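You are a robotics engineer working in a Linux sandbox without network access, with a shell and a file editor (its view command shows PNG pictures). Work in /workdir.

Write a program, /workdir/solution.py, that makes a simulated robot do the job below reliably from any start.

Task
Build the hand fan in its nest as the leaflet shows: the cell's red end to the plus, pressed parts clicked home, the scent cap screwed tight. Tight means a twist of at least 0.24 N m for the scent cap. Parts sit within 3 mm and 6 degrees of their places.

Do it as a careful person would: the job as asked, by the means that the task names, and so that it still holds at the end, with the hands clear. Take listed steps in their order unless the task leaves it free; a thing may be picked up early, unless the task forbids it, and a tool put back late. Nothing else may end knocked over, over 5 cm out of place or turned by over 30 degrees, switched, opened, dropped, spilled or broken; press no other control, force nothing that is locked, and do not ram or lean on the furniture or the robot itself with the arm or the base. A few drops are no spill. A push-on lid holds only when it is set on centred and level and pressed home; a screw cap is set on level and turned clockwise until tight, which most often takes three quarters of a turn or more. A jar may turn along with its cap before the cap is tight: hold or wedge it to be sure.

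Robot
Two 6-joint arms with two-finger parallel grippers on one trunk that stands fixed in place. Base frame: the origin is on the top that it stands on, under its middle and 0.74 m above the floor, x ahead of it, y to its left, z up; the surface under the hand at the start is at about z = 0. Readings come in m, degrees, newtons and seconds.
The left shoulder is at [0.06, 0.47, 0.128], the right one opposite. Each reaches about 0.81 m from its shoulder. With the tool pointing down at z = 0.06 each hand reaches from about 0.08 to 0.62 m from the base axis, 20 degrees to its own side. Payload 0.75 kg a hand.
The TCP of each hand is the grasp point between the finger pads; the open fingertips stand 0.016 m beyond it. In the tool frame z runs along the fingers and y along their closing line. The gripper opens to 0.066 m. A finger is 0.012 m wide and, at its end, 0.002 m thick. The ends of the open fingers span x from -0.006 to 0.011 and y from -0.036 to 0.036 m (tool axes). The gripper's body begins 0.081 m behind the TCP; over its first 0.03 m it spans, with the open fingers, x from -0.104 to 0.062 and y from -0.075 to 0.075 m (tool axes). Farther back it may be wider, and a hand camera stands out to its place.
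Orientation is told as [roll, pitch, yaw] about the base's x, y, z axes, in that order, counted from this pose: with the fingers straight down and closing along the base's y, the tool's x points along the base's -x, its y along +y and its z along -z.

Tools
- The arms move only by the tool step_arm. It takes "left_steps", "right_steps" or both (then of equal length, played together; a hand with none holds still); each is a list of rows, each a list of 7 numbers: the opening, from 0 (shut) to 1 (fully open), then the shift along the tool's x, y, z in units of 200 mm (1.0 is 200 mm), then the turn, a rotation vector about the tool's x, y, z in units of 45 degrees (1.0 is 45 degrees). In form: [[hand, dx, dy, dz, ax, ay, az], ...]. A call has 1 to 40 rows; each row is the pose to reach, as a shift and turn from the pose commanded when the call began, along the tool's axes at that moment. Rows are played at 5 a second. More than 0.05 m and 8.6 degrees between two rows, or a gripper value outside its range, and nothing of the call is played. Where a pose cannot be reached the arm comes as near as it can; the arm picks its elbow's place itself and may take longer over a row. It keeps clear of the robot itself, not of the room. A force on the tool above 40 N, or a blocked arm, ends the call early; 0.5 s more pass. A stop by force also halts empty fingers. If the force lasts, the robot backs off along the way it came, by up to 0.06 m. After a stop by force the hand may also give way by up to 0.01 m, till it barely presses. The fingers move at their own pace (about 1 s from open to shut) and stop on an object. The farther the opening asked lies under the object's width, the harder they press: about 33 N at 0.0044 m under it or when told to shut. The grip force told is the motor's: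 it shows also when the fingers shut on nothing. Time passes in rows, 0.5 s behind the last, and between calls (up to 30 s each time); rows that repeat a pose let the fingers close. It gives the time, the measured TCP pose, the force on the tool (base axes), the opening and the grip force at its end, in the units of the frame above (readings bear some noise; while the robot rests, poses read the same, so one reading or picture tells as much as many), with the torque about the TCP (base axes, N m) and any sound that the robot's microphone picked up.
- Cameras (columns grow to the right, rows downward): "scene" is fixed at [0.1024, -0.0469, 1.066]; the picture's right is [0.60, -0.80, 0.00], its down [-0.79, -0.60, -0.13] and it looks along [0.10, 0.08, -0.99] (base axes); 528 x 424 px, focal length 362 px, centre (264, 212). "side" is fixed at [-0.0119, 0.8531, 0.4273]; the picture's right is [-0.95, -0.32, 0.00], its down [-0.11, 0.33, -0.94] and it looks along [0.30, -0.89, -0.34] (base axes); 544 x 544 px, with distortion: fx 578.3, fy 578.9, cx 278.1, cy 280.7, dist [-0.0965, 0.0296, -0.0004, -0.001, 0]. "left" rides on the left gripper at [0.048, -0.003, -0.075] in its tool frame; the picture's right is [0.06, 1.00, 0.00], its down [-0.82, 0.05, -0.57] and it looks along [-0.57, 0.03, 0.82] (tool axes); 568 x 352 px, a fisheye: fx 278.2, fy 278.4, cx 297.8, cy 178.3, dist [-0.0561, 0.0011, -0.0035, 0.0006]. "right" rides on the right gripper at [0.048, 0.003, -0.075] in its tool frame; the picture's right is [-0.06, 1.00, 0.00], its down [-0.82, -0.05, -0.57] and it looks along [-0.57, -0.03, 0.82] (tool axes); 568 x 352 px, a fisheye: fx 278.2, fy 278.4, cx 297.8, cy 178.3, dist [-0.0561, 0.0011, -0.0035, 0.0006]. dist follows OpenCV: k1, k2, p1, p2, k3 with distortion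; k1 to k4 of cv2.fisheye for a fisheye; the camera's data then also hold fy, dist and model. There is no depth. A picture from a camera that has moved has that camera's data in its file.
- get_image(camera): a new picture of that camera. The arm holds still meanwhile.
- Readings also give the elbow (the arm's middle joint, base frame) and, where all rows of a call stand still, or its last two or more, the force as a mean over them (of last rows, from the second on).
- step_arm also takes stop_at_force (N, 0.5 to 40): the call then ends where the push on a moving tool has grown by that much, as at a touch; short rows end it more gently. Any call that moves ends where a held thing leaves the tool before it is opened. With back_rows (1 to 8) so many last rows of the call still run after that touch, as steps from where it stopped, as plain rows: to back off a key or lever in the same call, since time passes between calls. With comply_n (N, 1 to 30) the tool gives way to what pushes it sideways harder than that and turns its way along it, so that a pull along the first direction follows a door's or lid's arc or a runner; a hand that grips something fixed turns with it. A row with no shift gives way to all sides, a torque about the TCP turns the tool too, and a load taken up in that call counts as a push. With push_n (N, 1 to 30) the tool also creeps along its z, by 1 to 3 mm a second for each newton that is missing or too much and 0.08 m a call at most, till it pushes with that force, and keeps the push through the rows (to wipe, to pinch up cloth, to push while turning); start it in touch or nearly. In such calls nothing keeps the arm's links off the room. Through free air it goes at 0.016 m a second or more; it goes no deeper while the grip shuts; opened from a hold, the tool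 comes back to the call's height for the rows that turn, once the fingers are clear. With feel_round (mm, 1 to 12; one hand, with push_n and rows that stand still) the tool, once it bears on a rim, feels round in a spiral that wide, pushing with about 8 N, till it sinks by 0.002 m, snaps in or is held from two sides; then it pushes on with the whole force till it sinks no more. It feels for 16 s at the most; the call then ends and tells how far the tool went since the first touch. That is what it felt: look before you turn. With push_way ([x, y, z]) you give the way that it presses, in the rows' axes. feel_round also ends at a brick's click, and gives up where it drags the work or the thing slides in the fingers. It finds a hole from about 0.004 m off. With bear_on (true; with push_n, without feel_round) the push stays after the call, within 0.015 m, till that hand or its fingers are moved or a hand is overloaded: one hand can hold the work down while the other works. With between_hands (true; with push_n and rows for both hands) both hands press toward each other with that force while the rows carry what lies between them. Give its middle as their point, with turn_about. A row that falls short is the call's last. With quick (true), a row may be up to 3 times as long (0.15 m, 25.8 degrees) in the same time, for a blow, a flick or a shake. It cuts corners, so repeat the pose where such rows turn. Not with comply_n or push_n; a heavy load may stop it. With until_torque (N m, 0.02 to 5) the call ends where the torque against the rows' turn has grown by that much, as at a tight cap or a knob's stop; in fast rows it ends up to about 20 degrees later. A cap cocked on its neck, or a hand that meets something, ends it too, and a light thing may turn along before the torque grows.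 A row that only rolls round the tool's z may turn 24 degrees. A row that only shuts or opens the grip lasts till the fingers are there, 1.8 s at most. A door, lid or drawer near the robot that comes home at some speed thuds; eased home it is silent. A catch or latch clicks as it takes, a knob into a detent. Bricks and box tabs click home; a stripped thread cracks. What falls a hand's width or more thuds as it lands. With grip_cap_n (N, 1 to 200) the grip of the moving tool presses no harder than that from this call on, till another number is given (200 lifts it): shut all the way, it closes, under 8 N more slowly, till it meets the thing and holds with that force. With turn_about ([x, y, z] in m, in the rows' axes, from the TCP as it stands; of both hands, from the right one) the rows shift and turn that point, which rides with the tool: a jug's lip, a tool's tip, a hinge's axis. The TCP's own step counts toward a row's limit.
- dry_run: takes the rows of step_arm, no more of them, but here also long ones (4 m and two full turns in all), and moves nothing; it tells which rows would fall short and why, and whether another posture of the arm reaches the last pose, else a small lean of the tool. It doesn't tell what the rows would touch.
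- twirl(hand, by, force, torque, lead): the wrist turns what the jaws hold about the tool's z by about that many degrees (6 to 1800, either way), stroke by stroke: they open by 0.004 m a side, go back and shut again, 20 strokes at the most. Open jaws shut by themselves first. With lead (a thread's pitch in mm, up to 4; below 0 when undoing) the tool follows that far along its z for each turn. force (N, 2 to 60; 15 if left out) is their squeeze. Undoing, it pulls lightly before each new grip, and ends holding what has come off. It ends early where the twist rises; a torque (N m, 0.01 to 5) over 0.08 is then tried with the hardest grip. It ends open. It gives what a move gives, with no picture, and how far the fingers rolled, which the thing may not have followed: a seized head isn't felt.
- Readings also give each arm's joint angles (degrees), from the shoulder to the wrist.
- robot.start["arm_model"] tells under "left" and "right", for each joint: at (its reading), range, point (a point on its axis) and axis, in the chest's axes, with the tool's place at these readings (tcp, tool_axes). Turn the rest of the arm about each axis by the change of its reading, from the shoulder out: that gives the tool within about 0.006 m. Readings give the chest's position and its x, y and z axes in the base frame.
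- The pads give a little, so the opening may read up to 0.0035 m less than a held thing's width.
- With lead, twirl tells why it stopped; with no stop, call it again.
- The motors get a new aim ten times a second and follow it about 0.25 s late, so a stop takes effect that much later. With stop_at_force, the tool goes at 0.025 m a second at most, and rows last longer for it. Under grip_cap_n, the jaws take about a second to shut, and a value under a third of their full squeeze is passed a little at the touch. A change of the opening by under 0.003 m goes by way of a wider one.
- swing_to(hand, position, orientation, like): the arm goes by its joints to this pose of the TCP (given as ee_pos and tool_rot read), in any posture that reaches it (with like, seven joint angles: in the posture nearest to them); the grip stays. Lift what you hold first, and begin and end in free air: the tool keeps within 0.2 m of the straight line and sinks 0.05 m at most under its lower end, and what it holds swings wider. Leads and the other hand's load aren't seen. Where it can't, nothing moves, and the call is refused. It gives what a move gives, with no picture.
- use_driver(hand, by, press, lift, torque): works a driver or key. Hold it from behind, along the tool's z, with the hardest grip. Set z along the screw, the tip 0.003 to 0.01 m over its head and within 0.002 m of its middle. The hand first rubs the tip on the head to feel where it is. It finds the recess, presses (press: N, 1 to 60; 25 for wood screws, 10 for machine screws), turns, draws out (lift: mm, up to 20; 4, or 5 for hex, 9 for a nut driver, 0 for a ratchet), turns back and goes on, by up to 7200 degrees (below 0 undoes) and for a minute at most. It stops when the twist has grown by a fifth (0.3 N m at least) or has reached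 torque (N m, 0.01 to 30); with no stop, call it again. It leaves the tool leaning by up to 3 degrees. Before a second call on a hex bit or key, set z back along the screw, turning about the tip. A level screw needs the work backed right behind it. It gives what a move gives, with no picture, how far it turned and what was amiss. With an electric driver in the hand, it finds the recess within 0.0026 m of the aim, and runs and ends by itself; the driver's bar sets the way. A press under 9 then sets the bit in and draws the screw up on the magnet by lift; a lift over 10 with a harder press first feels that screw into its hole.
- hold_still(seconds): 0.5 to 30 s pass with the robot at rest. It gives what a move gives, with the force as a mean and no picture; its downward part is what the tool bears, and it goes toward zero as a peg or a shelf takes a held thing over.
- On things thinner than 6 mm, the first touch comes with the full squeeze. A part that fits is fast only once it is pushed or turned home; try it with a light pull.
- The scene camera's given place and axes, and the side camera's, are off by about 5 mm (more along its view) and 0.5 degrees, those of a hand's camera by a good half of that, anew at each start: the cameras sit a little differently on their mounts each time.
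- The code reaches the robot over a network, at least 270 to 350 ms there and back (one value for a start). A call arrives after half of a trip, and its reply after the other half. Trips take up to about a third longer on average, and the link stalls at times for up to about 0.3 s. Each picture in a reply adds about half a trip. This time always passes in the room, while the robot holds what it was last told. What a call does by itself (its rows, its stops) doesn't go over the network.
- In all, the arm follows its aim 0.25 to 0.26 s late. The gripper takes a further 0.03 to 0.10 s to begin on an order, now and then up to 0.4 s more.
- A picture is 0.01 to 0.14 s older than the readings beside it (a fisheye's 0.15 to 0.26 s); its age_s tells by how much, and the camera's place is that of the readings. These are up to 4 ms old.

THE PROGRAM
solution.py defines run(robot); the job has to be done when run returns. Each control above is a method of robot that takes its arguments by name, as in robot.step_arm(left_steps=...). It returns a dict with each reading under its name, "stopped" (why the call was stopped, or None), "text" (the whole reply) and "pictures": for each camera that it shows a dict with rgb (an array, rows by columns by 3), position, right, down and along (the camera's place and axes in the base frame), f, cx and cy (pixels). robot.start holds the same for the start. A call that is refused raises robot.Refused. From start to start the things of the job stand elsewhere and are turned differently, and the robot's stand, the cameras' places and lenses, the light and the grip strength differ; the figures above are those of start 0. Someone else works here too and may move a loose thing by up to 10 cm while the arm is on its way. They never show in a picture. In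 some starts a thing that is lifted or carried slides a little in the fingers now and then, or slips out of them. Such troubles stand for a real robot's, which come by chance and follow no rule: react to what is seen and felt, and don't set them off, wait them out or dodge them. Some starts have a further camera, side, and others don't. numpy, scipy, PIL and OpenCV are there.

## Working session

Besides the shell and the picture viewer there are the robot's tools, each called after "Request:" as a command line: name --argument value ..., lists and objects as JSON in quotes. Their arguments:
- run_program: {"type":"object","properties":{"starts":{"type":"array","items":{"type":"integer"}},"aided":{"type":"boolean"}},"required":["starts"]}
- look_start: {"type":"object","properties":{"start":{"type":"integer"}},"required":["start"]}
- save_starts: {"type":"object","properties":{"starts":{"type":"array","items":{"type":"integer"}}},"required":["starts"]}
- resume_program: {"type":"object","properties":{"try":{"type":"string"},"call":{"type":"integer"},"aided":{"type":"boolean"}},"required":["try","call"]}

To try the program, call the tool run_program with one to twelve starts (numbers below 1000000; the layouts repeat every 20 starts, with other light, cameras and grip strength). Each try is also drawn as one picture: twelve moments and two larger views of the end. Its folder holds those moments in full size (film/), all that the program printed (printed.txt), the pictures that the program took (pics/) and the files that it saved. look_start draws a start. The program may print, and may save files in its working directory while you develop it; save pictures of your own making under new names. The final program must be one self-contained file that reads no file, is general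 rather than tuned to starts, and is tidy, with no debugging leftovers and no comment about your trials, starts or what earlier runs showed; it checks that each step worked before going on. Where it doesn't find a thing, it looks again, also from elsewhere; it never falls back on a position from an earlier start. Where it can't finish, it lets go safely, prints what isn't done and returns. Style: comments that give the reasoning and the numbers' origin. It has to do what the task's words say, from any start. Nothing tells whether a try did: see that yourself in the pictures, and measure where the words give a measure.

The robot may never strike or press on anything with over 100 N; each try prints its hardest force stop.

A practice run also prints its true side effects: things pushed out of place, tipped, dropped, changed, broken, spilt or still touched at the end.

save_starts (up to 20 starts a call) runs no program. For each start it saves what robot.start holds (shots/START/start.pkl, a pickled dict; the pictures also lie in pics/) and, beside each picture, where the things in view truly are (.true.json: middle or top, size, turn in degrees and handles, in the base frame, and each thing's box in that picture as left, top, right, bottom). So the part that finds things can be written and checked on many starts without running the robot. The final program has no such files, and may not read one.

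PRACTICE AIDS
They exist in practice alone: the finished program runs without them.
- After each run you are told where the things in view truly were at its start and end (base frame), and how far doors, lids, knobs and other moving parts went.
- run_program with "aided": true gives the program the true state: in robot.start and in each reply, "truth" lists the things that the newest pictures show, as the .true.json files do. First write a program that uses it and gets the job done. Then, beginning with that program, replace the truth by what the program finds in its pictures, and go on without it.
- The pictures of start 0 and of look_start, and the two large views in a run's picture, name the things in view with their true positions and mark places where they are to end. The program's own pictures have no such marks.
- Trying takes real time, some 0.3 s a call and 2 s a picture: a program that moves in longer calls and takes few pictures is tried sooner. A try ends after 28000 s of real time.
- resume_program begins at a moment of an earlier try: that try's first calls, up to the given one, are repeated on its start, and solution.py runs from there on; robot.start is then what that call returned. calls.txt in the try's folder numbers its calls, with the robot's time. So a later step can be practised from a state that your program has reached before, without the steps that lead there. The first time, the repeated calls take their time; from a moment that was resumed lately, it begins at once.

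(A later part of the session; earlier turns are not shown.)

```bash
cd /workdir && cat src/65*.py src/70*.py
```

```text
# --------------------------------------------------------------------------------------
# The survey: a map of the bench from the hand cameras, and what lies where on it.
# --------------------------------------------------------------------------------------

class Map:
    """The bench from above, 2.5 mm to a cell, each cell mostly from the camera nearest to it."""

    CORNER, SIZE, CELL = np.array([-20.0, -700.0]), (320, 540), 2.5

    def __init__(self, views):
        self.views = views
        self.points = np.dstack([*(np.indices(self.SIZE) * self.CELL + self.CORNER[:, None, None]),
                                 np.full(self.SIZE, 10.0)]).astype(np.float32)
        total, weights = 0, 1e-12
        for view in views:
            points = np.float32(apply(inverse(view.camera), self.points))
            inward = np.minimum(cv2.distanceTransform(view.usable, cv2.DIST_L2, 3), 12)
            weight = (sample(inward, view.lens.project(points)) * (points[..., 2] > 0)
                      * (300 / np.linalg.norm(points, axis=2)) ** 12)
            total, weights = total + view.tints(points) * weight[..., None], weights + weight
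        self.tints = np.float32(total / weights[..., None])
        # The mat's own sheen takes it up to 0.7 of the straight way to grey.
        red, blue = self.tints[..., 0] / GREY[0], self.tints[..., 1] / GREY[1]
        self.unknown = (red > 0.7) | (np.abs(blue - red) > 0.45)

    def explain(self, shape, place):
        """Strike a thing that has been found off the map."""
        gap = shape.distance(apply(inverse(place), self.points[self.unknown]) * (1, 1, 0.8))
        self.unknown[self.unknown] = gap > 3

    def matches(self, shape, like, yaws, count):
        """The (merit, pose) pairs at which a shape covers most likeness with bare mat around it."""
        half = int(np.linalg.norm(np.abs(shape.bounds()).max(0)[:2]) / self.CELL) + 6
        x, y = (np.indices((2 * half + 1,) * 2).reshape(2, -1) - half) * self.CELL
        gap = np.min([shape.distance(np.c_[x, y, 0 * x + z]) for z in (1, 5, 10, 16)], 0)
        gap = np.float32(gap.reshape(2 * half + 1, -1))
        merits = []
        for yaw in yaws:
            turned = cv2.warpAffine(gap, cv2.getRotationMatrix2D((half, half), yaw / DEG, 1),
                                    gap.shape, borderValue=99)
            inside, around = (cv2.filter2D(np.float32(layer), -1, np.float32(zone / zone.sum()))
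                              for layer, zone in ((like, turned <= 0),
                                                  (self.unknown, (turned > 4) & (turned < 11))))
            merits.append(inside - around)
        merit, best = np.max(merits, 0), np.argmax(merits, 0)
        peaks = np.argwhere((merit >= cv2.dilate(merit, np.ones((11, 11)))) & (merit > 0.1))
        peaks = sorted(map(tuple, peaks), key=lambda cell: -merit[cell])[:count]
        return [(merit[cell], level(*self.points[cell][:2], 0, yaws[best[cell]])) for cell in peaks]

    def likeness(self, tint):
        like = np.zeros(self.SIZE)
        like[self.unknown] = likeness(self.tints[self.unknown], tint)
        return like

    def views_of(self, shape, place):
        """The two views that show most of a shape from nearest by."""
        def worth(view):
            points = apply(inverse(view.camera) @ place, shape.edges[:, :3])
            return view.shows(points).mean() ** 2 / np.linalg.norm(points.mean(0))
        return sorted(self.views, key=worth, reverse=True)[:2]


def likeness(tints, tint):
    """From 0 to 1, how well tints match a part's; a sheen may wash out half of its colour."""
    washed = np.r_[np.add(tint[:2], GREY) / 2, tint[2]]
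    return np.max([np.exp(-0.5 * (((tints - shade) / (0.14, 0.14, 0.4)) ** 2).sum(-1))
                   for shade in np.linspace(tint, washed, 3)], 0)


class Clutter:
    """Whatever else is on the mat, taken to be 30 mm tall. It serves as a Shape for clearance."""

    def __init__(self, bench):
        # What sticks out by under 10 mm is the parallax of something known.
        taken = cv2.morphologyEx(np.uint8(bench.unknown), cv2.MORPH_OPEN, np.ones((5, 5)))
        self.gap = np.minimum(cv2.distanceTransform(1 - taken, cv2.DIST_L2, 5) * Map.CELL, 99)

    def bounds(self):
        return np.r_[Map.CORNER, 0], np.r_[Map.CORNER + np.multiply(Map.SIZE, Map.CELL), 30]

    def distance(self, points):
        cells = (points[:, 1::-1] - Map.CORNER[::-1]) / Map.CELL
        return np.hypot(sample(self.gap, cells), np.maximum(points[:, 2] - 30, 0))


def turned_right(part, sightings):
    """Of the turns that give a part the same outline, the one that its mark bears out.

    `sightings` are (view, the part's pose in that view's frame).
    """
    if part.mark is None:
        return np.eye(4)
    spot, weights = part.mark
    patch = spot + 1.5 * np.array([(0, 0, 0), (1, 0, 0), (-1, 0, 0), (0, 1, 0), (0, -1, 0)])

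    def evidence(yaw):
        values = []
        for view, place in sightings:
            place = place @ level(yaw=yaw)
            seen = view.shows(apply(place, patch)) & ~part.shape.hides(patch, inverse(place)[:3, 3])
            values += list(view.tints(apply(place, patch))[seen] @ weights)
        return np.mean(values or [0])
    return level(yaw=max(part.grip_yaws, key=evidence))


def identify(bench, part):
    """Where a part lies: the match on the map that its edges in the pictures bear out best."""
    # Much else on the bench is grey, so a grey part has to fit better than a coloured one.
    best = 0.75 + 0.5 * likeness(np.r_[GREY, part.tint[2]], part.tint), None
    for merit, place in bench.matches(part.shape, bench.likeness(part.tint), part.yaws(10), 5):
        if merit + 1 < best[0]:
            break
        views = bench.views_of(part.shape, place)
        place = place @ turned_right(part, [(view, inverse(view.camera) @ place) for view in views])
        yaws = np.radians([-12, -6, -3, 0, 3, 6, 12] if part.looks else [0])
        fits = [find(view, part.shape, place, spread(5, 3, 1, 5), 9 + part.radius / 12, yaws)
                for view in views]
        view, fit = max(zip(views, fits), key=lambda pair: pair[1].support)
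        log("     ", part.name, "merit %.2f" % merit, place[:2, 3], np.array([f.support for f in fits]))
        if merit + fit.support > best[0] and fit.support > 0.4:
            seen = view.camera @ fit.place
            turn = turned_right(part, [(view, fit.place) for view, fit in zip(views, fits)])
            best = merit + fit.support, level(*seen[:2, 3], 0, yaw_of(seen)) @ turn
    return best[1]


def locate_nest(bench):
    """The nest's pose, from pictures whose cameras may yet be some degrees off; or None."""
    shape, yaws = nest_shape(), np.radians([-12, -8, -4, 0, 4, 8, 12])
    for _, place in bench.matches(shape, bench.likeness(GREY + (0.65,)), yaws * 2, 6):
        for view in bench.views_of(shape, place):
            fit = find(view, shape, place, spread(10, 10, 3, 3), 40, yaws, (-16, 0, 16))
            log("      nest", place[:2, 3], fit.support, fit.count)
            if fit.support > 0.6 and fit.count > 150:
                seen = view.camera @ fit.place
                return level(*seen[:2, 3], 0, yaw_of(seen))
    return None


def tall_things(bench, nest):
    """The leaflet, as the widest straight foot behind the nest, and the wall behind the bench."""
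    ahead = bench.points[..., 0] - nest[0, 3]
    wall = bench.unknown[:, np.abs(bench.points[0, :, 1]) < 450].mean(1) > 0.9
    wall = bench.points[wall & (ahead[:, 0] > 150), 0, 0].min(initial=1000)
    foot = bench.matches(Shape().box(0, 16, -212, 212, 0, 20),
                         bench.unknown & (ahead > 0) & (bench.points[..., 0] < wall - 40)
                         & (np.abs(bench.points[..., 1] - nest[1, 3]) < 400),
                         np.radians(np.arange(-12, 12.1, 1.5)), 1)
    return [(leaflet_shape(), place) for _, place in foot] + [
        (Shape().box(wall, wall + 200, -900, 900, 0, 900), np.eye(4))]


# The tool's x, y and lean for a hand's pictures: from 215 mm up they cover its half of the bench.
SURVEY = ((220, 330, -24), (180, 130, -15), (300, 110, -10), (350, 120, 8),
          (390, 380, 20), (370, 390, 2), (320, 370, -12))


def survey(site):
    """Pictures of the whole bench as (arm, joint angles, view), each time from other places."""
    shift = ((0, 0, 0), (-30, 45, 0), (0, -35, -25))[site.surveys % 3]
    site.surveys += 1
    shots = []
    for arm in site.arms:
        park(site, arm)
    for arm in site.arms:
        arm.opening = FULL_OPENING
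        for x, y, lean in SURVEY:
            place = np.add((x, y, 215), shift) * (1, arm.sign, 1)
            travel(site, arm, pose(pointing(0, lean * DEG), place))
            shots.append((arm, arm.q.copy(), look(arm)))
            note("survey", arm, shots[-1][2], None, None, None)
        park(site, arm)
    return shots


def take_stock(site, shots):
    """Note where the loose parts and everything else lie."""
    for arm, q, view in shots:
        view.camera = arm.tool(q) @ arm.mount  # with the joints' zero errors as now known
    bench = Map([view for _, _, view in shots])
    bench.explain(site.work(), site.work_place())
    tall = tall_things(bench, site.nest)
    for part in site.parts:
        if not part.fitted:
            part.place = identify(bench, part)
            log("   found", part.name, None if part.place is None else (part.place[:2, 3], round(yaw_of(part.place) / DEG)))
            if part.place is not None:
                bench.explain(part.shape, part.place)
    site.fixtures = [(STAND, np.eye(4)), (Clutter(bench), np.eye(4))] + tall


def set_up(site):
    """Find the nest, calibrate both arms on it, and find the parts."""
    for arm in site.arms:
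        arm.swing(arm.posture(parking_place(arm)))
        calibrate_camera(arm)
    while site.nest is None:
        if site.surveys == 3:
            raise Interrupted("the nest is not to be seen")
        shots = survey(site)
        bench = Map([view for _, _, view in shots])
        site.nest = locate_nest(bench)
    site.fixtures += tall_things(bench, site.nest)
    for arm in site.arms:
        sight_nest(site, arm)
        park(site, arm)
    take_stock(site, shots)


# --------------------------------------------------------------------------------------
# Choosing a hand and a grasp.
# --------------------------------------------------------------------------------------

LEANS = np.radians([0, 10, -10, 20, -20, 30, -30, 40])  # leaning the fingers lengthens the reach


def grasp_costs(arm, part, place, lean, obstacles):
    """For each way to hold a part at `place`: the arm's strain and the hand's want of room."""
    fingers, costs = finger_points(part.width + 8), []
    for yaw in part.grip_yaws:
        tool = place @ part.grasp(yaw, lean)
        cost = strain(arm, tool)
        if cost < np.inf:
            room = min(clearance(apply(tool, fingers), obstacles), body_room(tool, obstacles) - 12)
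            cost += np.inf if room < -1.5 else (max(0, 8 - room) / 5) ** 2
            for other in part.botched:
                gap = to_twist(inverse(other) @ tool)
                cost += 3 * (np.linalg.norm(gap[:3]) < 20 and np.linalg.norm(gap[3:]) < 15 * DEG)
        costs.append(cost)
    return np.array(costs)


def best_move(site, part, source, target, arms):
    """The cheapest (cost, arm, grasp, target) to take a part from a pose (None: any) to another."""
    obstacles, best = site.obstacles(without=part), (np.inf, None, None, None)
    for lean, arm in itertools.product(LEANS, arms):
        base = (lean / (15 * DEG)) ** 2
        if base >= best[0]:
            break
        picks = 0 * part.grip_yaws if source is None else grasp_costs(arm, part, source, lean, obstacles)
        if base + picks.min() >= best[0]:
            continue
        drops = grasp_costs(arm, part, target, lean, obstacles)
        i, j = (picks.argmin(), drops.argmin()) if part.round else [(picks + drops).argmin()] * 2
        if base + picks[i] + drops[j] < best[0]:
            turned = target @ level(yaw=part.grip_yaws[j] - part.grip_yaws[i])
            best = base + picks[i] + drops[j], arm, part.grasp(part.grip_yaws[i], lean), turned
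    return best


def free_spots(site, part, near):
    """Bare places for a part in the middle of the bench, the nearest to all of `near` first."""
    obstacles = site.obstacles(without=part)
    spots = [level(x, y) for x in range(140, 400, 30) for y in range(-300, 301, 30)]
    spots.sort(key=lambda spot: max(np.linalg.norm(spot[:2, 3] - point[:2]) for point in near))
    for spot, yaw in itertools.product(spots, [0] if part.round else np.radians([0, 90, 180, 270])):
        if clearance(apply(spot @ level(yaw=yaw), part.points), obstacles) > 25:
            yield spot @ level(yaw=yaw)


def plan(site, part):
    """The arm, grasp and target of the next move, and whether that move seats the part."""
    seat = site.work_place() @ shifted(part.seat, z=part.entry / 2)
    direct = best_move(site, part, part.place, seat, site.arms)
    ideal = best_move(site, part, None, seat, site.arms)
    log("  plan", direct[0], ideal[0])
    if ideal[1] is None:
        raise Interrupted("neither hand can reach its seat")
    if direct[0] < ideal[0] + 1.5:
        return (*direct[1:], True)
    # A part that is awkward to reach is first laid down where the better hand can take it.
    best = direct[0] - 1, *direct[1:], True
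    shoulders = [arm.chain.shoulder for arm in (ideal[1], site.arms[int(part.place[1, 3] < 0)])]
    for spot in itertools.islice(free_spots(site, part, shoulders), 16):
        first = best_move(site, part, part.place, spot, site.arms)
        cost = first[0] / 4 + best_move(site, part, spot, seat, [ideal[1]])[0]
        if cost < best[0]:
            best = cost, *first[1:], False
        if best[0] < ideal[0] + 0.7:
            break
    if best[0] == np.inf:
        raise Interrupted("neither hand can reach it")
    return best[1:]


# --------------------------------------------------------------------------------------
# Taking up and laying down.
# --------------------------------------------------------------------------------------

GRIP = 25  # N; firm enough to push a part home with, and gentle on the plastic


def measure(site, arm, part, reach):
    """Where a part lies, seen from where the hand is now; None if it is not about its place."""
    view, screens = look(arm), [(site.work(), site.work_place())]
    yaws = part.yaws(8) if reach > 20 else (0.0,)
    fit = find(view, part.shape, part.place, spread(6, 1.5, 0.7, 6), reach, yaws, screens=screens)
    note(part.name, arm, view, part.shape, fit, part.place)
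    if fit.support < 0.55:
        return None
    place = view.camera @ fit.place
    if part.mark is not None:  # the outline alone may have it the wrong way round
        place = place @ level(yaw=min(part.grip_yaws, key=lambda yaw: abs(
            wrapped(yaw_of(place) + yaw - yaw_of(part.place)))))
        place = find(view, part.shape, place, spread(2, 1, 0.5, 2), screens=screens).place
        place = view.camera @ place
    return place


def grips(arm, part):
    """Whether the shut fingers stand at the part's width; the pads give by up to 3.5 mm."""
    return -4 < arm.width - part.width < 2


def pick(site, arm, part, grasp):
    """Close in on a part, looking twice on the way, and take it up."""
    fingers = apply(part.place @ grasp, finger_points(part.width + 16))
    arm.opening = part.width + (16 if clearance(fingers, site.obstacles(without=part)) > 0 else 8)
    part.botched.append(part.place @ grasp)  # until it has worked
    travel(site, arm, shifted(part.place @ grasp, z=max(part.top - part.grip[2] + 18, 38)))
    for reach, height in ((24, part.top - part.grip[2] + 5), (5, 0)):
        before, part.place = part.place, measure(site, arm, part, reach)
        if part.place is None:
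            raise Interrupted("it is no longer where it was")
        if part.round:  # keep the hand's turn, whichever way the part's own x axis points now
            grasp = level(yaw=yaw_of(before) - yaw_of(part.place)) @ grasp
        goal = shifted(part.place @ grasp, z=height)
        arm.slide(goal)
        if not arm.settle(goal, 1.0, 0.7) and np.linalg.norm(arm.miss(goal)) > 2.5:
            raise Interrupted("the hand does not get to it")
    held = inverse(arm.tool()) @ part.place
    arm.jaws(0.0, grip_cap_n=GRIP)
    log("  miss", arm.miss(part.place @ grasp), "width", arm.width, arm.squeeze)
    if not grips(arm, part):
        raise Interrupted("the fingers did not close on it")
    part.botched.pop()
    part.place, arm.load = None, (part, shifted(held, y=-apply(held, part.grip)[1]))
    arm.slide(shifted(arm.tool(), z=15))
    check_load(arm, look(arm), spread(0.6, 0.4, 1, 2))


def held_as_seen(arm, view, covariance):
    """The held part's pose in the tool frame, and how far that is from what was assumed."""
    part, held = arm.load
    if not grips(arm, part):
        raise Interrupted("it has slipped out of the fingers")
    prior = inverse(arm.mount) @ held
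    fits = [(view.refine(part.shape, prior @ level(z=z), prior @ level(z=z * (z < -3)), covariance,
                         reaches=(3, 3, 2, 2)), z) for z in (0, -2.5, 2.5, -5, 5, -7.5)]
    # A slide has to fit clearly better than none.
    fit, _ = max(fits, key=lambda pair: pair[0].support - 0.015 * abs(pair[1]))
    note(part.name + " held", arm, view, part.shape, fit, arm.tool() @ held)
    if fit.support < 0.4:
        raise Interrupted("it has turned in the fingers")
    seen = arm.mount @ fit.place
    return seen, np.linalg.norm(apply(seen, part.grip) - apply(held, part.grip))


def check_load(arm, view, covariance):
    """Measure the held part. One that has slid far is held too near its top to be pressed home."""
    held, slide = held_as_seen(arm, view, covariance)
    arm.load = arm.load[0], held
    if slide > 3:
        raise Interrupted("it has slid in the fingers")


def let_go(arm, part):
    """Take the pressure off, open just enough, and rise clear of the part."""
    arm.load = None
    arm.slide(shifted(arm.tool(), z=-0.2), 0)
    arm.jaws(part.width + 7)
    arm.slide(shifted(arm.tool(), z=part.top - part.grip[2] + 10), 0)


def put_down(site, arm, spot):
    part, held = arm.load
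    goal = spot @ inverse(held)
    travel(site, arm, shifted(goal, z=10))
    for height in (2, -2):
        arm.slide(shifted(goal, z=height), 0)
    part.place = spot
    let_go(arm, part)


# --------------------------------------------------------------------------------------
# Seating a part.
# --------------------------------------------------------------------------------------

# Where to try a part, in mm from the measured seat; the tightest fit takes about 0.8 mm of error.
PECKS = ((0, 0), (0, 0), (1, 0), (-1, 0), (0, 1), (0, -1))


def lifted_clear(site, arm, goal):
    """The pose, raised until the hand and its load are 8 mm clear of everything."""
    points, obstacles = hand_points(arm), site.obstacles()
    for _ in range(10):
        if clearance(apply(goal, points), obstacles) < 8:
            goal = shifted(goal, z=5)
    return goal


def see_work(site, arm, view, screens=()):
    """The work's pose as this arm has it in its present posture."""
    fit = find(view, site.work(), site.work_place(), spread(2, 1.5, 0.5, 0.5), 5, screens=screens)
    note("work", arm, view, site.work(), fit, site.work_place())
    if fit.support < 0.35:
        raise Interrupted("the work is not as it should be")
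    return view.camera @ fit.place


def aim(site, arm, target):
    """Measure the held part over the bare mat, then its seat; returns the tool's goal.

    None if the part has moved in the fingers between the two.
    """
    part, held = arm.load
    hover = shifted(target @ inverse(held), z=part.entry / 2 + 10)
    obstacles, out = site.obstacles(), 65 + min(part.radius, 35)

    def bother(shift):
        under = apply(shifted(target, *shift), part.points) * (1, 1, 0)
        return (strain(arm, shifted(hover, *shift)) + np.linalg.norm(shift) / 60
                - min(clearance(under, obstacles), 25) / 12)
    shifts = [(-back, side * (out + more)) for back in (0, 40, 80) for more in (0, 30)
              for side in (1, -1)]
    travel(site, arm, lifted_clear(site, arm, shifted(hover, *min(shifts, key=bother))))
    check_load(arm, look(arm), spread(0.7, 1.5, 1, 1))
    _, held = arm.load
    hover = shifted(target @ inverse(held), z=part.entry / 2 + 10)
    if part.radius > 30:  # it would hide its own seat
        aside = 60 * hover[:3, 1] * np.sign(hover[:3, 1] @ (arm.chain.shoulder - hover[:3, 3]))
        hover = lifted_clear(site, arm, shifted(hover, *aside))
    travel(site, arm, hover)
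    view = look(arm)
    if held_as_seen(arm, view, spread(0.7, 1.5, 1, 1))[1] > 1.8:
        return None
    target = see_work(site, arm, view, [(part.shape, arm.tool() @ held)]) @ part.seat
    if part.round:
        target = target @ level(yaw=yaw_of(inverse(target) @ arm.tool() @ held))
    goal = target @ inverse(held)
    if part.radius > 30:
        travel(site, arm, shifted(goal, z=part.entry + 8))
    return goal


def height_over(arm, goal):
    return -arm.miss(goal, arm.load[1][:3, 3])[2]


def engage(arm, goal):
    """Lower the part onto its seat again and again, a little off each time, till it sinks in."""
    part, held = arm.load
    for offset in PECKS:
        aimed_at = shifted(goal, *offset)
        arm.slide(shifted(aimed_at, z=part.entry + 2.5), 0)
        arm.settle(shifted(aimed_at, z=part.entry + 2.5), 0.45, 0.8, held[:3, 3], tries=8)
        log("  peck", offset, -arm.miss(goal, held[:3, 3]))
        force, height = 0, height_over(arm, goal)
        while force <= 6:
            arm.slide(shifted(aimed_at, z=height - 2), force)
            before, height = height, height_over(arm, goal)
            log("    F", force, -arm.miss(goal, held[:3, 3]), arm.force, arm.heard)
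            if height < part.entry - 2.5 or "snap" in arm.heard:
                return True
            force += 2 * (before - height < 0.6)
    arm.slide(shifted(goal, z=part.entry + 10), 0)
    return False


def press(arm, goal, most):
    """Push on, harder whenever the part stops sinking, until it clicks or `most` N are reached."""
    force, height = 2, height_over(arm, goal)
    while force <= most and height > -4:
        clicked = "snap" in arm.heard
        arm.slide(shifted(arm.tool(), z=-1.2), force)
        before, height = height, height_over(arm, goal)
        log("    press", force, -arm.miss(goal, arm.load[1][:3, 3]), arm.force, arm.heard)
        if clicked and before - height < 0.6:
            break
        force += 2 * (before - height < 0.6)


def inspect(site, arm, part, expected):
    """Look at a part that has been let go: its pose (None if not seen), and whether it is seated."""
    view = look(arm)
    work = see_work(site, arm, view, [(part.shape, expected)])
    seat = work @ part.seat
    fit = find(view, part.shape, seat, spread(1, 3, 2, 2), 3, part.yaws(8) if part.round else (0,),
               (-3, 0, 3, 6), [(site.work(), work)])
    note("seated", arm, view, part.shape, fit, seat)
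    if fit.support < 0.55:
        return None, False
    if part is site.parts[0]:
        find_plus(site, view, fit.place)
    off = inverse(seat) @ view.camera @ fit.place
    # One view tells the height to about 2 mm; a part that sits on a rim is 5 mm high or askew.
    seated = np.hypot(*off[:2, 3]) < 3 and off[2, 3] < 3 and tilt_of(off) < 5 * DEG
    return site.work_place() @ part.seat @ off, seated


def find_plus(site, view, shell):
    """Turn the cell's seat so that its red end comes to the red plus label in the shell's floor."""
    cell = next(part for part in site.parts if part.name == "short cell")
    patch = np.array([(9 + x, y, -2.2) for x in (-4, 4) for y in (-4, 4)])  # round the white cross

    def redness(seat):
        points = apply(shell @ seat, patch)
        return np.mean(view.tints(points)[:, 0] * view.shows(points))
    other = cell.seat @ level(yaw=np.pi)
    log("  plus", redness(cell.seat), redness(other))
    if redness(other) > max(redness(cell.seat), LILAC[0]) + 0.4:
        cell.seat = other


def seat_part(site, arm, target):
    """Put the held part into its seat, let go, and see that it is home."""
    part, _ = arm.load
    arm.heard.clear()
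    try:
        for _ in range(3):
            goal = aim(site, arm, target)
            if goal is not None and engage(arm, goal):
                break
        else:
            raise Interrupted("it does not go into its seat")
        held = arm.load[1]
        press(arm, goal, 22 if part.clicks else 4)
    finally:
        if part.clicks and "snap" in arm.heard:  # it is fast now, and must not be lifted again
            part.fitted, arm.load = True, None
    if part is site.parts[-1]:
        part.fitted, arm.load = True, None  # nor must the cap, unless it is known to turn freely
        part.fitted = run_down(site, arm, goal, held)
    let_go(arm, part)
    arm.slide(shifted(goal, z=30))
    if not part.fitted:
        place, seated = inspect(site, arm, part, goal @ held)
        if not seated or part.clicks or part is site.parts[-1]:
            part.place = place
            raise Interrupted("it is not home")
        part.fitted = True
```

```bash
cd /workdir && cat src/75*.py src/80*.py; cat dev/lib.py; cat tmp/sum.py; cat tmp/fake.py; cat dev/exp_settle.py
```

```text
# --------------------------------------------------------------------------------------
# The scent cap.
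# --------------------------------------------------------------------------------------

TIGHT = 0.24   # N m, as the task asks
CAP_GRIP = 31  # N; the fingers then slip at about 0.5 N m, which spares the thread


def twist_on(arm, count=1):
    """N m about the vertical against a clockwise turn, from the wrist's last motor alone."""
    axis, readings = arm.tool()[:3, 2], [arm.torque]
    for _ in range(count - 1):
        arm.rest()
        readings.append(arm.torque)
    return np.mean(readings, 0) @ axis / axis[2]


def regrip(arm, cap, at, start, end):
    """Open, go back round the cap and grip it again; returns the wrist's own friction."""
    arm.jaws(cap.width + 11)
    path = [arm.q]
    for angle in np.linspace(start, end + 5, int(abs(end - start) / 7) + 2):
        path.append(arm.near(at(angle), path[-1]))
    arm.follow(path[1:], 0)
    arm.slide(at(end))
    friction = twist_on(arm, 3)
    arm.settle(at(end), 0.8, 0.8)
    arm.jaws(0.0, grip_cap_n=CAP_GRIP)
    if not grips(arm, cap):
        raise Interrupted("the fingers did not close on the cap")
    return friction


def run_down(site, arm, goal, held):
    """Turn the cap that has been set on, stroke by stroke; tells whether it came to bind."""
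    cap, obstacles = site.parts[-1], site.obstacles()

    def at(angle):
        return shifted(goal @ held, z=1.5) @ level(yaw=angle * DEG) @ inverse(held)

    def is_free(angle):
        return strain(arm, at(angle)) < 6 and body_room(at(angle), obstacles) > 15
    low, high = (15 * way * len(list(itertools.takewhile(is_free, way * np.arange(15, 61, 15))))
                 for way in (-1, 1))
    angle, friction, binding = 0, np.inf, 0
    for turned in range(0, 1440, 15):  # the thread is about two turns long
        if angle <= low:
            angle, friction = high, regrip(arm, cap, at, angle, high)
        angle -= 15
        arm.slide(at(angle), 1.5)
        binding = binding + 1 if twist_on(arm) - friction > 0.17 else 0
        log("    turn", turned, angle, "%.2f %.2f" % (twist_on(arm), friction), -arm.miss(at(angle)), arm.width)
        if binding == 4:  # from the first binding to the thread's end it is about 30 degrees
            return True
    return False


def brace_pose(work, yaw, roll):
    """Shut fingers, leaning far over, with their tips on the near side of the grille's rim."""
    rotation = pointing(yaw, 55 * DEG) @ rotation_of([0, 0, roll])
    rim = apply(work, (0, 0, 44)) - apply(level(yaw=yaw), (31, 0, 0))
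    return pose(rotation, rim - rotation @ FINGERTIP)


def face_to_face(site, cap):
    """(turner, its grasp, helper, its yaw and roll) for two hands that lean in from opposite sides.

    At leans of 25 and 55 degrees the hands stay 29 mm apart through a stroke of 40 degrees.
    """
    work, obstacles, choices = site.work_place(), site.obstacles(), []
    for turner, helper in (site.arms, site.arms[::-1]):
        for yaw, roll in itertools.product(np.radians(range(0, 360, 10)), (90 * DEG, -90 * DEG)):
            brace = brace_pose(work, yaw + np.pi, roll)
            cost = strain(helper, brace)
            if cost == np.inf:
                continue
            grasp = cap.grasp(yaw - yaw_of(work), 25 * DEG)
            ends = [work @ cap.seat @ level(yaw=turn * DEG) @ grasp for turn in (-20, 20)]
            room = min(body_room(tool, obstacles) for tool in ends + [brace])
            cost += max(strain(turner, end) for end in ends) + (max(0, 30 - room) / 10) ** 2
            cost += (25 * DEG / helper.posture(brace)[4]) ** 2  # a straight wrist is singular
            if room > 10:
                choices.append((cost, turner, grasp, helper, yaw + np.pi, roll))
    if not choices or min(choice[0] for choice in choices) == np.inf:
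        raise Interrupted("the two hands cannot both get at the cap")
    return min(choices, key=lambda choice: choice[0])[1:]


def hold_grille(site, helper, yaw, roll):
    """Bring the shut fingers down on the grille's rim till they stop; returns where they came from."""
    helper.opening = 0.0
    away = shifted(brace_pose(site.work_place(), yaw, roll) @ level(z=-60), z=10)
    travel(site, helper, away)
    brace = brace_pose(see_work(site, helper, look(helper)), yaw, roll)
    helper.slide(shifted(brace, z=6))
    helper.settle(shifted(brace, z=6), 1, 1)
    force = 0
    while force <= 8 and helper.miss(brace)[2] < 6:
        before = helper.miss(brace)[2]
        helper.slide(shifted(helper.tool(), z=-1.5), force)
        force += 2 * (helper.miss(brace)[2] - before < 0.6)
    log("  helper", -helper.miss(brace), helper.force)
    return away


def stroke(arm, at, force):
    """Turn the hand clockwise through 40 degrees; the twist at every 5 of them."""
    twists = []
    for angle in range(15, -21, -5):
        arm.slide(at(angle), force)
        twists.append(twist_on(arm))
    return np.array(twists)


def tighten(site):
    """The grille turns in the shell at about the twist asked for, so the other hand holds it."""
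    cap = site.parts[-1]
    turner, grasp, helper, yaw, roll = face_to_face(site, cap)
    log("## tighten", turner.side, np.degrees([yaw, roll]))
    park(site, helper)
    turner.opening = cap.width + 11
    travel(site, turner, shifted(site.work_place() @ cap.seat @ grasp, z=22))
    place = see_work(site, turner, look(turner)) @ cap.seat

    def at(angle):
        return place @ level(yaw=angle * DEG) @ grasp
    turner.slide(at(0))
    turner.slide(at(20))
    friction = stroke(turner, at, 0)  # with open fingers, the twist read is the wrist's own
    away = hold_grille(site, helper, yaw, roll)
    twists = []
    for _ in range(12):
        f1 = regrip(turner, cap, at, -20, 20)
        raw = stroke(turner, at, 1)
        twists.append(np.mean((raw - friction)[1:]))
        log("  stroke", "%.2f" % twists[-1], raw, friction, "%.2f" % f1, turner.heard, truth(turner))
        if sum(twist > TIGHT + 0.05 for twist in twists) == 2:  # the scatter of a stroke's mean
            break
    turner.slide(at(-18), 0)
    turner.jaws(cap.width + 11)
    helper.slide(shifted(helper.tool(), z=10), 0)
    helper.slide(away)
    park(site, helper)
    turner.slide(shifted(turner.tool(), z=25), 0)
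    log("  end", truth(turner))
    if max(twists) < TIGHT + 0.05:
        raise Interrupted(f"it took a twist of only about {max(twists):.2f} N m")


# --------------------------------------------------------------------------------------
# The job.
# --------------------------------------------------------------------------------------

def recover(site):
    """After a mishap: both hands empty, in free air, and in step with the robot again."""
    for arm in site.arms:
        if arm.load is not None and not grips(arm, arm.load[0]):
            arm.load = None
        if arm.load is None and arm.opening == 0:
            arm.jaws(arm.width + 7)
        if apply(arm.tool(), FINGERTIP)[2] < 90:
            arm.slide(shifted(arm.tool(), z=30), 0)
        if not arm.in_step:
            arm.swing(arm.near(shifted(arm.tool(), z=10)))
        if arm.load is not None:
            part, held = arm.load
            for spot in free_spots(site, part, [arm.chain.shoulder, arm.tool()[:3, 3]]):
                spot = spot @ level(yaw=yaw_of(arm.tool() @ held) * part.round)
                if strain(arm, spot @ inverse(held)) < 3:
                    put_down(site, arm, spot)
                    break


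def persist(site, name, step, tries):
    """Call `step` until it returns True, and recover from whatever interrupts it."""
    upset = False
    for _ in range(tries):
        try:
            if upset:
                recover(site)
                upset = False
            if step():
                return
        except Interrupted as why:
            upset = True
            print(f"{name}: {why}")
            log("!!", name, why, truth(site.arms[0]), truth(site.arms[1]), trace(8 * ("get to" in str(why)) or 1))
    raise Interrupted(name)


def advance(site, part):
    """Take a part one move nearer to its seat; tells whether it is there."""
    if part.fitted:
        return True
    if part.place is None:
        take_stock(site, survey(site))
        if part.place is None:
            raise Interrupted("it is not to be seen")
    arm, grasp, target, final = plan(site, part)
    log("##", part.name, arm.side, final, "lean", round(tilt_of(grasp @ pose(DOWN)) / DEG), target[:3, 3])
    park(site, site.arms[arm is site.arms[0]])
    pick(site, arm, part, grasp)
    (seat_part if final else put_down)(site, arm, target)
    return part.fitted


def run(robot):
    site = Site(robot)
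    set_up(site)
    for part in site.parts:
        persist(site, part.name, lambda: advance(site, part), 10)
        checkpoint(site, part)
    persist(site, "tightening", lambda: tighten(site) or True, 2)
    for arm in site.arms:
        park(site, arm)
import os;os.environ["OMP_NUM_THREADS"]=os.environ["OPENBLAS_NUM_THREADS"]="1"
import sys,pickle,json,glob,os,time
sys.path.insert(0,'/workdir/dev')
import edge as old, geo as oldgeo
for f in sorted(glob.glob('/workdir/src/[1-3]*.py')): exec(compile(open(f).read(),f,'exec'))
np.set_printoptions(suppress=True,linewidth=170,precision=2)
def mm(T): T=T.copy();T[:3,3]*=1000;return T
def overlay(v,items,box=None,s=3,gam=0.75):
    pts=[]
    for (sh,pl,*scr),col in zip(items,[(0,0,255),(0,255,255),(255,255,0),(255,0,255)]*3):
        e=v.visible_edges(sh,pl,*scr);pts.append((v.trace(e,pl)[0],col))
    if box is None:
        u=pts[0][0] if len(pts[0][0]) else np.array([[284,176.]]);c=(u.max(0)+u.min(0))/2;h=int((u.max(0)-u.min(0)).max()/2+12)
    else: c,h=box
    s=s/(2*h);M=np.array([[s,0,-s*(c[0]-h)],[0,s,-s*(c[1]-h)]]);n=int(round(2*h*s))
    o=cv2.warpAffine((255*(v.rgb[...,::-1]/255.)**gam).astype(np.uint8),M,(n,n),flags=cv2.INTER_CUBIC)
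    for uv,col in pts:
        for p in uv@M[:,:2].T+M[:,2]: cv2.circle(o,tuple(np.round(p*8).astype(int).tolist()),9,col,-1,cv2.LINE_AA,3)
    return o
def sheet(ims,C,out='/workdir/tmp/a.png'):
    h=max(i.shape[0] for i in ims);w=max(i.shape[1] for i in ims)
    ims=[cv2.copyMakeBorder(i,0,h-i.shape[0],0,w-i.shape[1],0) for i in ims]
    while len(ims)%C: ims.append(ims[0]*0)
    cv2.imwrite(out,np.vstack([np.hstack(ims[i:i+C]) for i in range(0,len(ims),C)]))
def ba(build,params,obs,sig=1.0,reaches=(4,3,3,2,2,2),fixed=()):
    """obs: list of dict(view,place,prior,cov[,screens]); fits params and places"""
    names=[n for n in params if n not in fixed];p=dict(params);p0=dict(params)
    for reach in reaches:
        sh=build(**p);var=[build(**{**p,n:p[n]+1e-3}) for n in names]
        H=np.eye(len(names))/sig**2;g=-np.array([p[n]-p0[n] for n in names])/sig**2;errs=[]
        for o in obs:
            v=o['view'];f=v.refine(sh,o['place'],o['prior'],o['cov'],o.get('screens',()),(reach,reach));o['place']=pl=f.place;o['fit']=f
            eye=inverse(pl)[:3,3];E=sh.edges_from(eye);vis=v.visible_edges(sh,pl,o.get('screens',()))
            if len(vis)<8: continue
            keys={r.tobytes() for r in vis};ok=np.array([r.tobytes() in keys for r in E]);E=E[ok]
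            px,n=v.trace(E,pl);off,h=v.steps(px,n,E[:,6],reach);P=apply(pl,E[:,:3])
            sl=np.stack([((v.lens.project(P+.01*a)-px)*n).sum(1)/.01 for a in pl[:3,:3].T],1);J=np.c_[sl,np.cross(E[:,:3],sl)]
            K=[]
            for s2 in var:
                E2=s2.edges_from(eye)
                K.append(((E2[ok,:3]-E[:,:3])*sl).sum(1)/1e-3 if len(E2)==len(ok) else np.zeros(len(E)))
            K=np.array(K).T;sc=max(.4,reach/5);w=np.clip((h-2.5)/9.5,0,1)/(1+(off/sc)**2)/(2*sc)**2
            S=np.linalg.inv(o['cov']);A=J.T@(J*w[:,None])+S;B=J.T@(K*w[:,None]);ga=J.T@(w*off)-S@to_twist(inverse(o['prior'])@pl)
            H+=K.T@(K*w[:,None])-B.T@np.linalg.solve(A,B);g+=K.T@(w*off)-B.T@np.linalg.solve(A,ga);errs.append(np.abs(off[h>4]))
        d=np.linalg.solve(H,g)
        for n,x in zip(names,d): p[n]+=x
    sd=np.sqrt(np.diag(np.linalg.inv(H)))
    print('med',np.median(np.concatenate(errs)).round(3),'support',np.array([o['fit'].support for o in obs]))
    print(', '.join(f'{n}={p[n]:.2f}' for n in p));print('sd>0.15:',{n:round(s,2) for n,s in zip(names,sd) if s>.15})
    return p
def old_views(run):
    L=pickle.load(open(f'/workdir/runs/{run}/log.pkl','rb'))
    if isinstance(L,tuple): L=L[0]
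    MT={}
    for h in('left','right'):
        c=[l for l in L if l['hand']==h and l['name']=='fingers'] or [l for l in L if l['hand']==h and l['name'] in('short cell','power key','scent pad')]
        MT[h]=old.fit_mount([(l['pic'],l['read'][h+'_width']) for l in c],h)
    out=[]
    for l in L:
        h=l['hand'];T=oldgeo.tool_pose(l['read'],h);v=View(l['pic'],mm(T@MT[h]));v.name=l['name'];v.hand=h;v.tool=mm(T);v.mount=mm(MT[h]);v.l=l
        v.usable[old.finger_mask(oldgeo.Lens(l['pic']),MT[h],l['read'][h+'_width'],v.rgb.shape)]=0;out.append(v)
    return out
def sweep(vp,sh,x0,x1,y0,y1,z,s=8,grid=10,gam=.8):
    X,Y=np.meshgrid(np.arange(x0,x1,1/s),np.arange(y1,y0,-1/s));P=np.stack([X,Y,X*0+z],-1).reshape(-1,3);acc=0;W=1e-9
    for v,pl in vp:
        C=apply(pl,P);w=v.shows(C)*1.
        if sh is not None: w*=~sh.hides(P,inverse(pl)[:3,3])
        w*=(100/np.linalg.norm(C,axis=1))**3
        acc=acc+sample(v.rgb.astype(np.float32),v.lens.project(C),cv2.INTER_CUBIC)*w[:,None];W=W+w[:,None]
    o=(255*np.clip((acc/W).reshape(X.shape+(3,))[...,::-1]/255,0,1)**gam).astype(np.uint8).copy()
    for x in range(int(np.ceil(x0/grid))*grid,int(x1),grid):
        cv2.putText(o,str(x),(int((x-x0)*s)-8,10),0,.35,(0,255,255),1)
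        for y in range(int(np.ceil(y0/grid))*grid,int(y1),grid): cv2.circle(o,(int((x-x0)*s),int((y1-y)*s)),1,(0,255,255),-1)
    cv2.putText(o,f'z={z}',(2,o.shape[0]-5),0,.5,(0,0,255),1)
    return o
for f in sorted(glob.glob('/workdir/src/[4-8]*.py')): exec(compile(open(f).read(),f,'exec'))
def views(run):
    out=[]
    for d in pickle.load(open(glob.glob(f'/workdir/runs/{run}*/views.pkl')[0],'rb')):
        v=View(dict(rgb=d['rgb'],f=1,cx=0,cy=0),d['camera']);v.lens.__dict__.update(d['lens'])
        v.usable=np.unpackbits(d['usable'])[:v.usable.size].reshape(v.usable.shape)
        for k in d:
            if k not in('rgb','lens','usable'): setattr(v,k,d[k])
        out.append(v)
    return out
PARTS={p.name:p for p in parts_of_the_fan()}
def label(im,t): cv2.putText(im,t,(3,14),0,.5,(0,255,255),1);return im

def log(*a): print(*a)
def note(*a): pass
def survey_data(run):
    st=pickle.load(open(glob.glob(f'/workdir/runs/{run}*/state_sighted.pkl')[0],'rb'))
    class R: pass
    r=R(); r.start=st['start']; site=Site(r)
    for a,d in zip(site.arms,st['arms']): a.__dict__.update(d)
    site.nest=st['nest']; V=[v for v in views(run) if v.name=='survey']; T={}
    for v in V:
        v.arm=site.arms[v.side=='right']; v.raw=v.camera; v.camera=v.arm.tool(v.q)@v.arm.mount
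        for t in v.truth: T[t['name']]=t
    return site,V,T
def true_place(t):
    p=level(t['centre'][0]*1000,t['centre'][1]*1000,0,(t['yaw']+(0 if 'impeller' in t['name'] else 90))*DEG)
    return p@level(52.5) if t['name']=='front shell' else p
def state(run, tag):
    st=pickle.load(open(glob.glob(f'/workdir/runs/{run}*/state_{tag}.pkl')[0],'rb'))
    class R: pass
    r=R(); r.start=st['start']; site=Site(r)
    for a,d in zip(site.arms,st['arms']): a.__dict__.update(d)
    for p,(place,fitted,seat) in zip(site.parts,st['parts']): p.place,p.fitted=place,fitted
    site.nest,site.fixtures=st['nest'],[]
    for kind,d,p in st['fixtures']:
        s=object.__new__(globals()[kind]); s.__dict__.update(d); site.fixtures.append((s,p))
    return site
import sys,glob,re
# compact summary: one line per part
for d in sorted(glob.glob('/workdir/runs/%s*'%sys.argv[1])):
    L=open(d+'/notes.txt').read().splitlines(); print('#####',d.split('/')[-1],L[-1][:9])
    cur=[];
    def flush():
        if not cur: return
        t='\n'.join(cur); head=cur[0][3:].split('[')[0]
        pecks=t.count('peck'); F=re.findall(r'press (\d+) \[([^\]]*)\]',t); snap="'snap'" in t
        sup=re.findall(r'v\d+ \w (.*?) sup (\S+)',t)
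        seated=[l for l in cur if ' seated ' in l]
        print(f'{head:42}','pk',pecks,'F',F[-1][0] if F else '-','z',F[-1][1].split()[-1] if F else '-','S' if snap else ' ',' '.join(s[2:] if s[0]=='0' else '**' for n,s in sup),'|',re.sub(r'\s+',' ',seated[-1].split(' n ')[1]) if seated else '')
        for l in cur:
            if l.startswith('!!') or 'stroke' in l or l.startswith('  end') or (l.startswith('   [') and ' None ' not in l): print('      ',l[:200])
    for l in L:
        if l.startswith('##'): flush(); cur=[l]
        elif cur: cur.append(l)
    flush()
# kinematic dry run of the planner over the saved layouts
exec(open('/workdir/dev/lib.py').read())
import types
VERB='-v' in sys.argv
LINES=[]
def log(*a):
    if VERB: print(*a)
    LINES.append(a)
def checkpoint(*a,**k): pass
def truth(*a): return ''
def trace(*a): pass
def follow(self,path,force=None,**o):
    for q in path:
        if force is None and SITE is not None:
            c=clearance(apply(self.tool(q),HAND_BODY),SITE.fixtures[-2:]); self.least=min(getattr(self,'least',99),c)
    self.q=np.array(path[-1]); self.calls=getattr(self,'calls',0)+1
Arm.follow=follow
def jaws(self,o,**k): self.opening=o; self.width=o if o>0 else CUR[0].width-1
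Arm.jaws=jaws; Arm.rest=lambda s:None
def swing(self,q): self.q=q; self.in_step=True
Arm.swing=swing
CUR=[None]
def look(arm): return None
def measure(*a,**k): part=[x for x in a if isinstance(x,Part)][0]; CUR[0]=part; return part.place
def check_load(*a,**k): return True
def see_work(site,*a,**k): return site.work_place()
def engage(arm,goal): arm.slide(goal); arm.heard.append('snap'); return True
def press(*a): return True
def inspect(*a): return None,True
def held_as_seen(*a): return None,0
def twist_on(arm,count=1): return 0. if count>1 or arm.opening else .4
SITE=None
def layout(s):
    T={}
    for f in glob.glob(f'/workdir/shots/{s}/pics/*.true.json'):
        d=json.load(open(f)); d=d['things'] if isinstance(d,dict) else d
        for t in d: T[t['name']]=t
    r=types.SimpleNamespace(start=pickle.load(open(f'/workdir/shots/{s}/start.pkl','rb'))); site=Site(r)
    lx,ly=np.array(T['hand fan leaflet']['centre'][:2])*1000
    ring=(round((lx-180)/50)*50,round((ly+10)/50)*50-10); site.nest=level(*ring)
    for p in site.parts: p.place=true_place(T[p.name])
    for n,t in T.items():
        if n not in PARTS and 'leaflet' not in n:
            a,b,h=np.array(t['size'])*1000; site.fixtures.append((Shape().box(-a/2,a/2,-b/2,b/2,0,30),level(*np.array(t['centre'][:2])*1000,0,t['yaw']*DEG)))
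    site.fixtures+=[(leaflet_shape(),level(lx,ly,0,(T['hand fan leaflet']['yaw']+90)*DEG)@level(-102)),(Shape().box(ring[0]+272,ring[0]+500,-900,900,0,900),np.eye(4))]
    for a in site.arms: a.q=a.posture(parking_place(a)); a.mount=pose(np.eye(3),(48,0,-75)); a.in_step=True
    return site
def take_stock(*a): raise SystemError('lost')
def survey(*a): pass
if __name__=='__main__':
  for s in [int(a) for a in sys.argv[1:] if a[0]!='-'] or range(20):
    SITE=site=layout(s); LINES.clear(); t=time.time()
    try:
        for part in site.parts: persist(site,part.name,lambda: advance(site,part),4)
        tighten(site); res='ok'
    except (Interrupted,SystemError) as e: res='FAIL %s'%e
    moves=[l for l in LINES if l[0]=='##']
    print(s,site.nest[:2,3],res,' '.join('%s%s%s%d'%(l[1].split()[-1][:3],'' if l[3] else '~',l[2][0].upper(),l[5]) for l in moves),[l[1:] for l in LINES if l[0]=='## tighten'],'room',[round(getattr(a,'least',99)) for a in site.arms],'%.0fs'%(time.time()-t),flush=True)
REC=[]
def main(robot):
    site,_=load(robot,'/workdir/runs/029_start60/state_done9.pkl'); cap=site.parts[-1]; arm=site.arms[1]
    _f=Arm.follow
    def follow(self,path,force=None,**o):
        q0,c0=self.q.copy(),self.command.copy(); _f(self,path,force,**o)
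        REC.append(dict(q0=q0,c0=c0,goal=np.array(path[-1]),c=self.command.copy(),q=self.q.copy(),n=len(path),force=force,learnt=self.learnt.copy(),sag=self.lead(path[-1],0),F=self.force.copy()))
    Arm.follow=follow
    _,grasp,target,_=plan(site,cap)
    def at(a): return shifted(target,z=25)@level(yaw=a*DEG)@grasp
    travel(site,arm,at(0))
    for k in range(5):
        for a in (-15,-30): arm.slide(at(a),0)
        path=[arm.q]
        for a in np.linspace(-30,65,14): path.append(arm.near(at(a),path[-1]))
        arm.follow(path[1:],0)
        for i in range(8):
            arm.slide(at(60)); r=REC[-1]
            log(k,i,-arm.miss(at(60)),'want',np.degrees(r['goal']-r['q0'])[:3],'did',np.degrees(r['q']-r['q0'])[:3],'c-q',np.degrees(r['c']-r['q'])[:3],'sag',np.degrees(r['sag'])[1:3],'fr',np.degrees(arm.lead(arm.q,1)-arm.lead(arm.q,0))[:3])
    log(np.degrees(arm.q)); pickle.dump(REC,open('rec.pkl','wb'))
```

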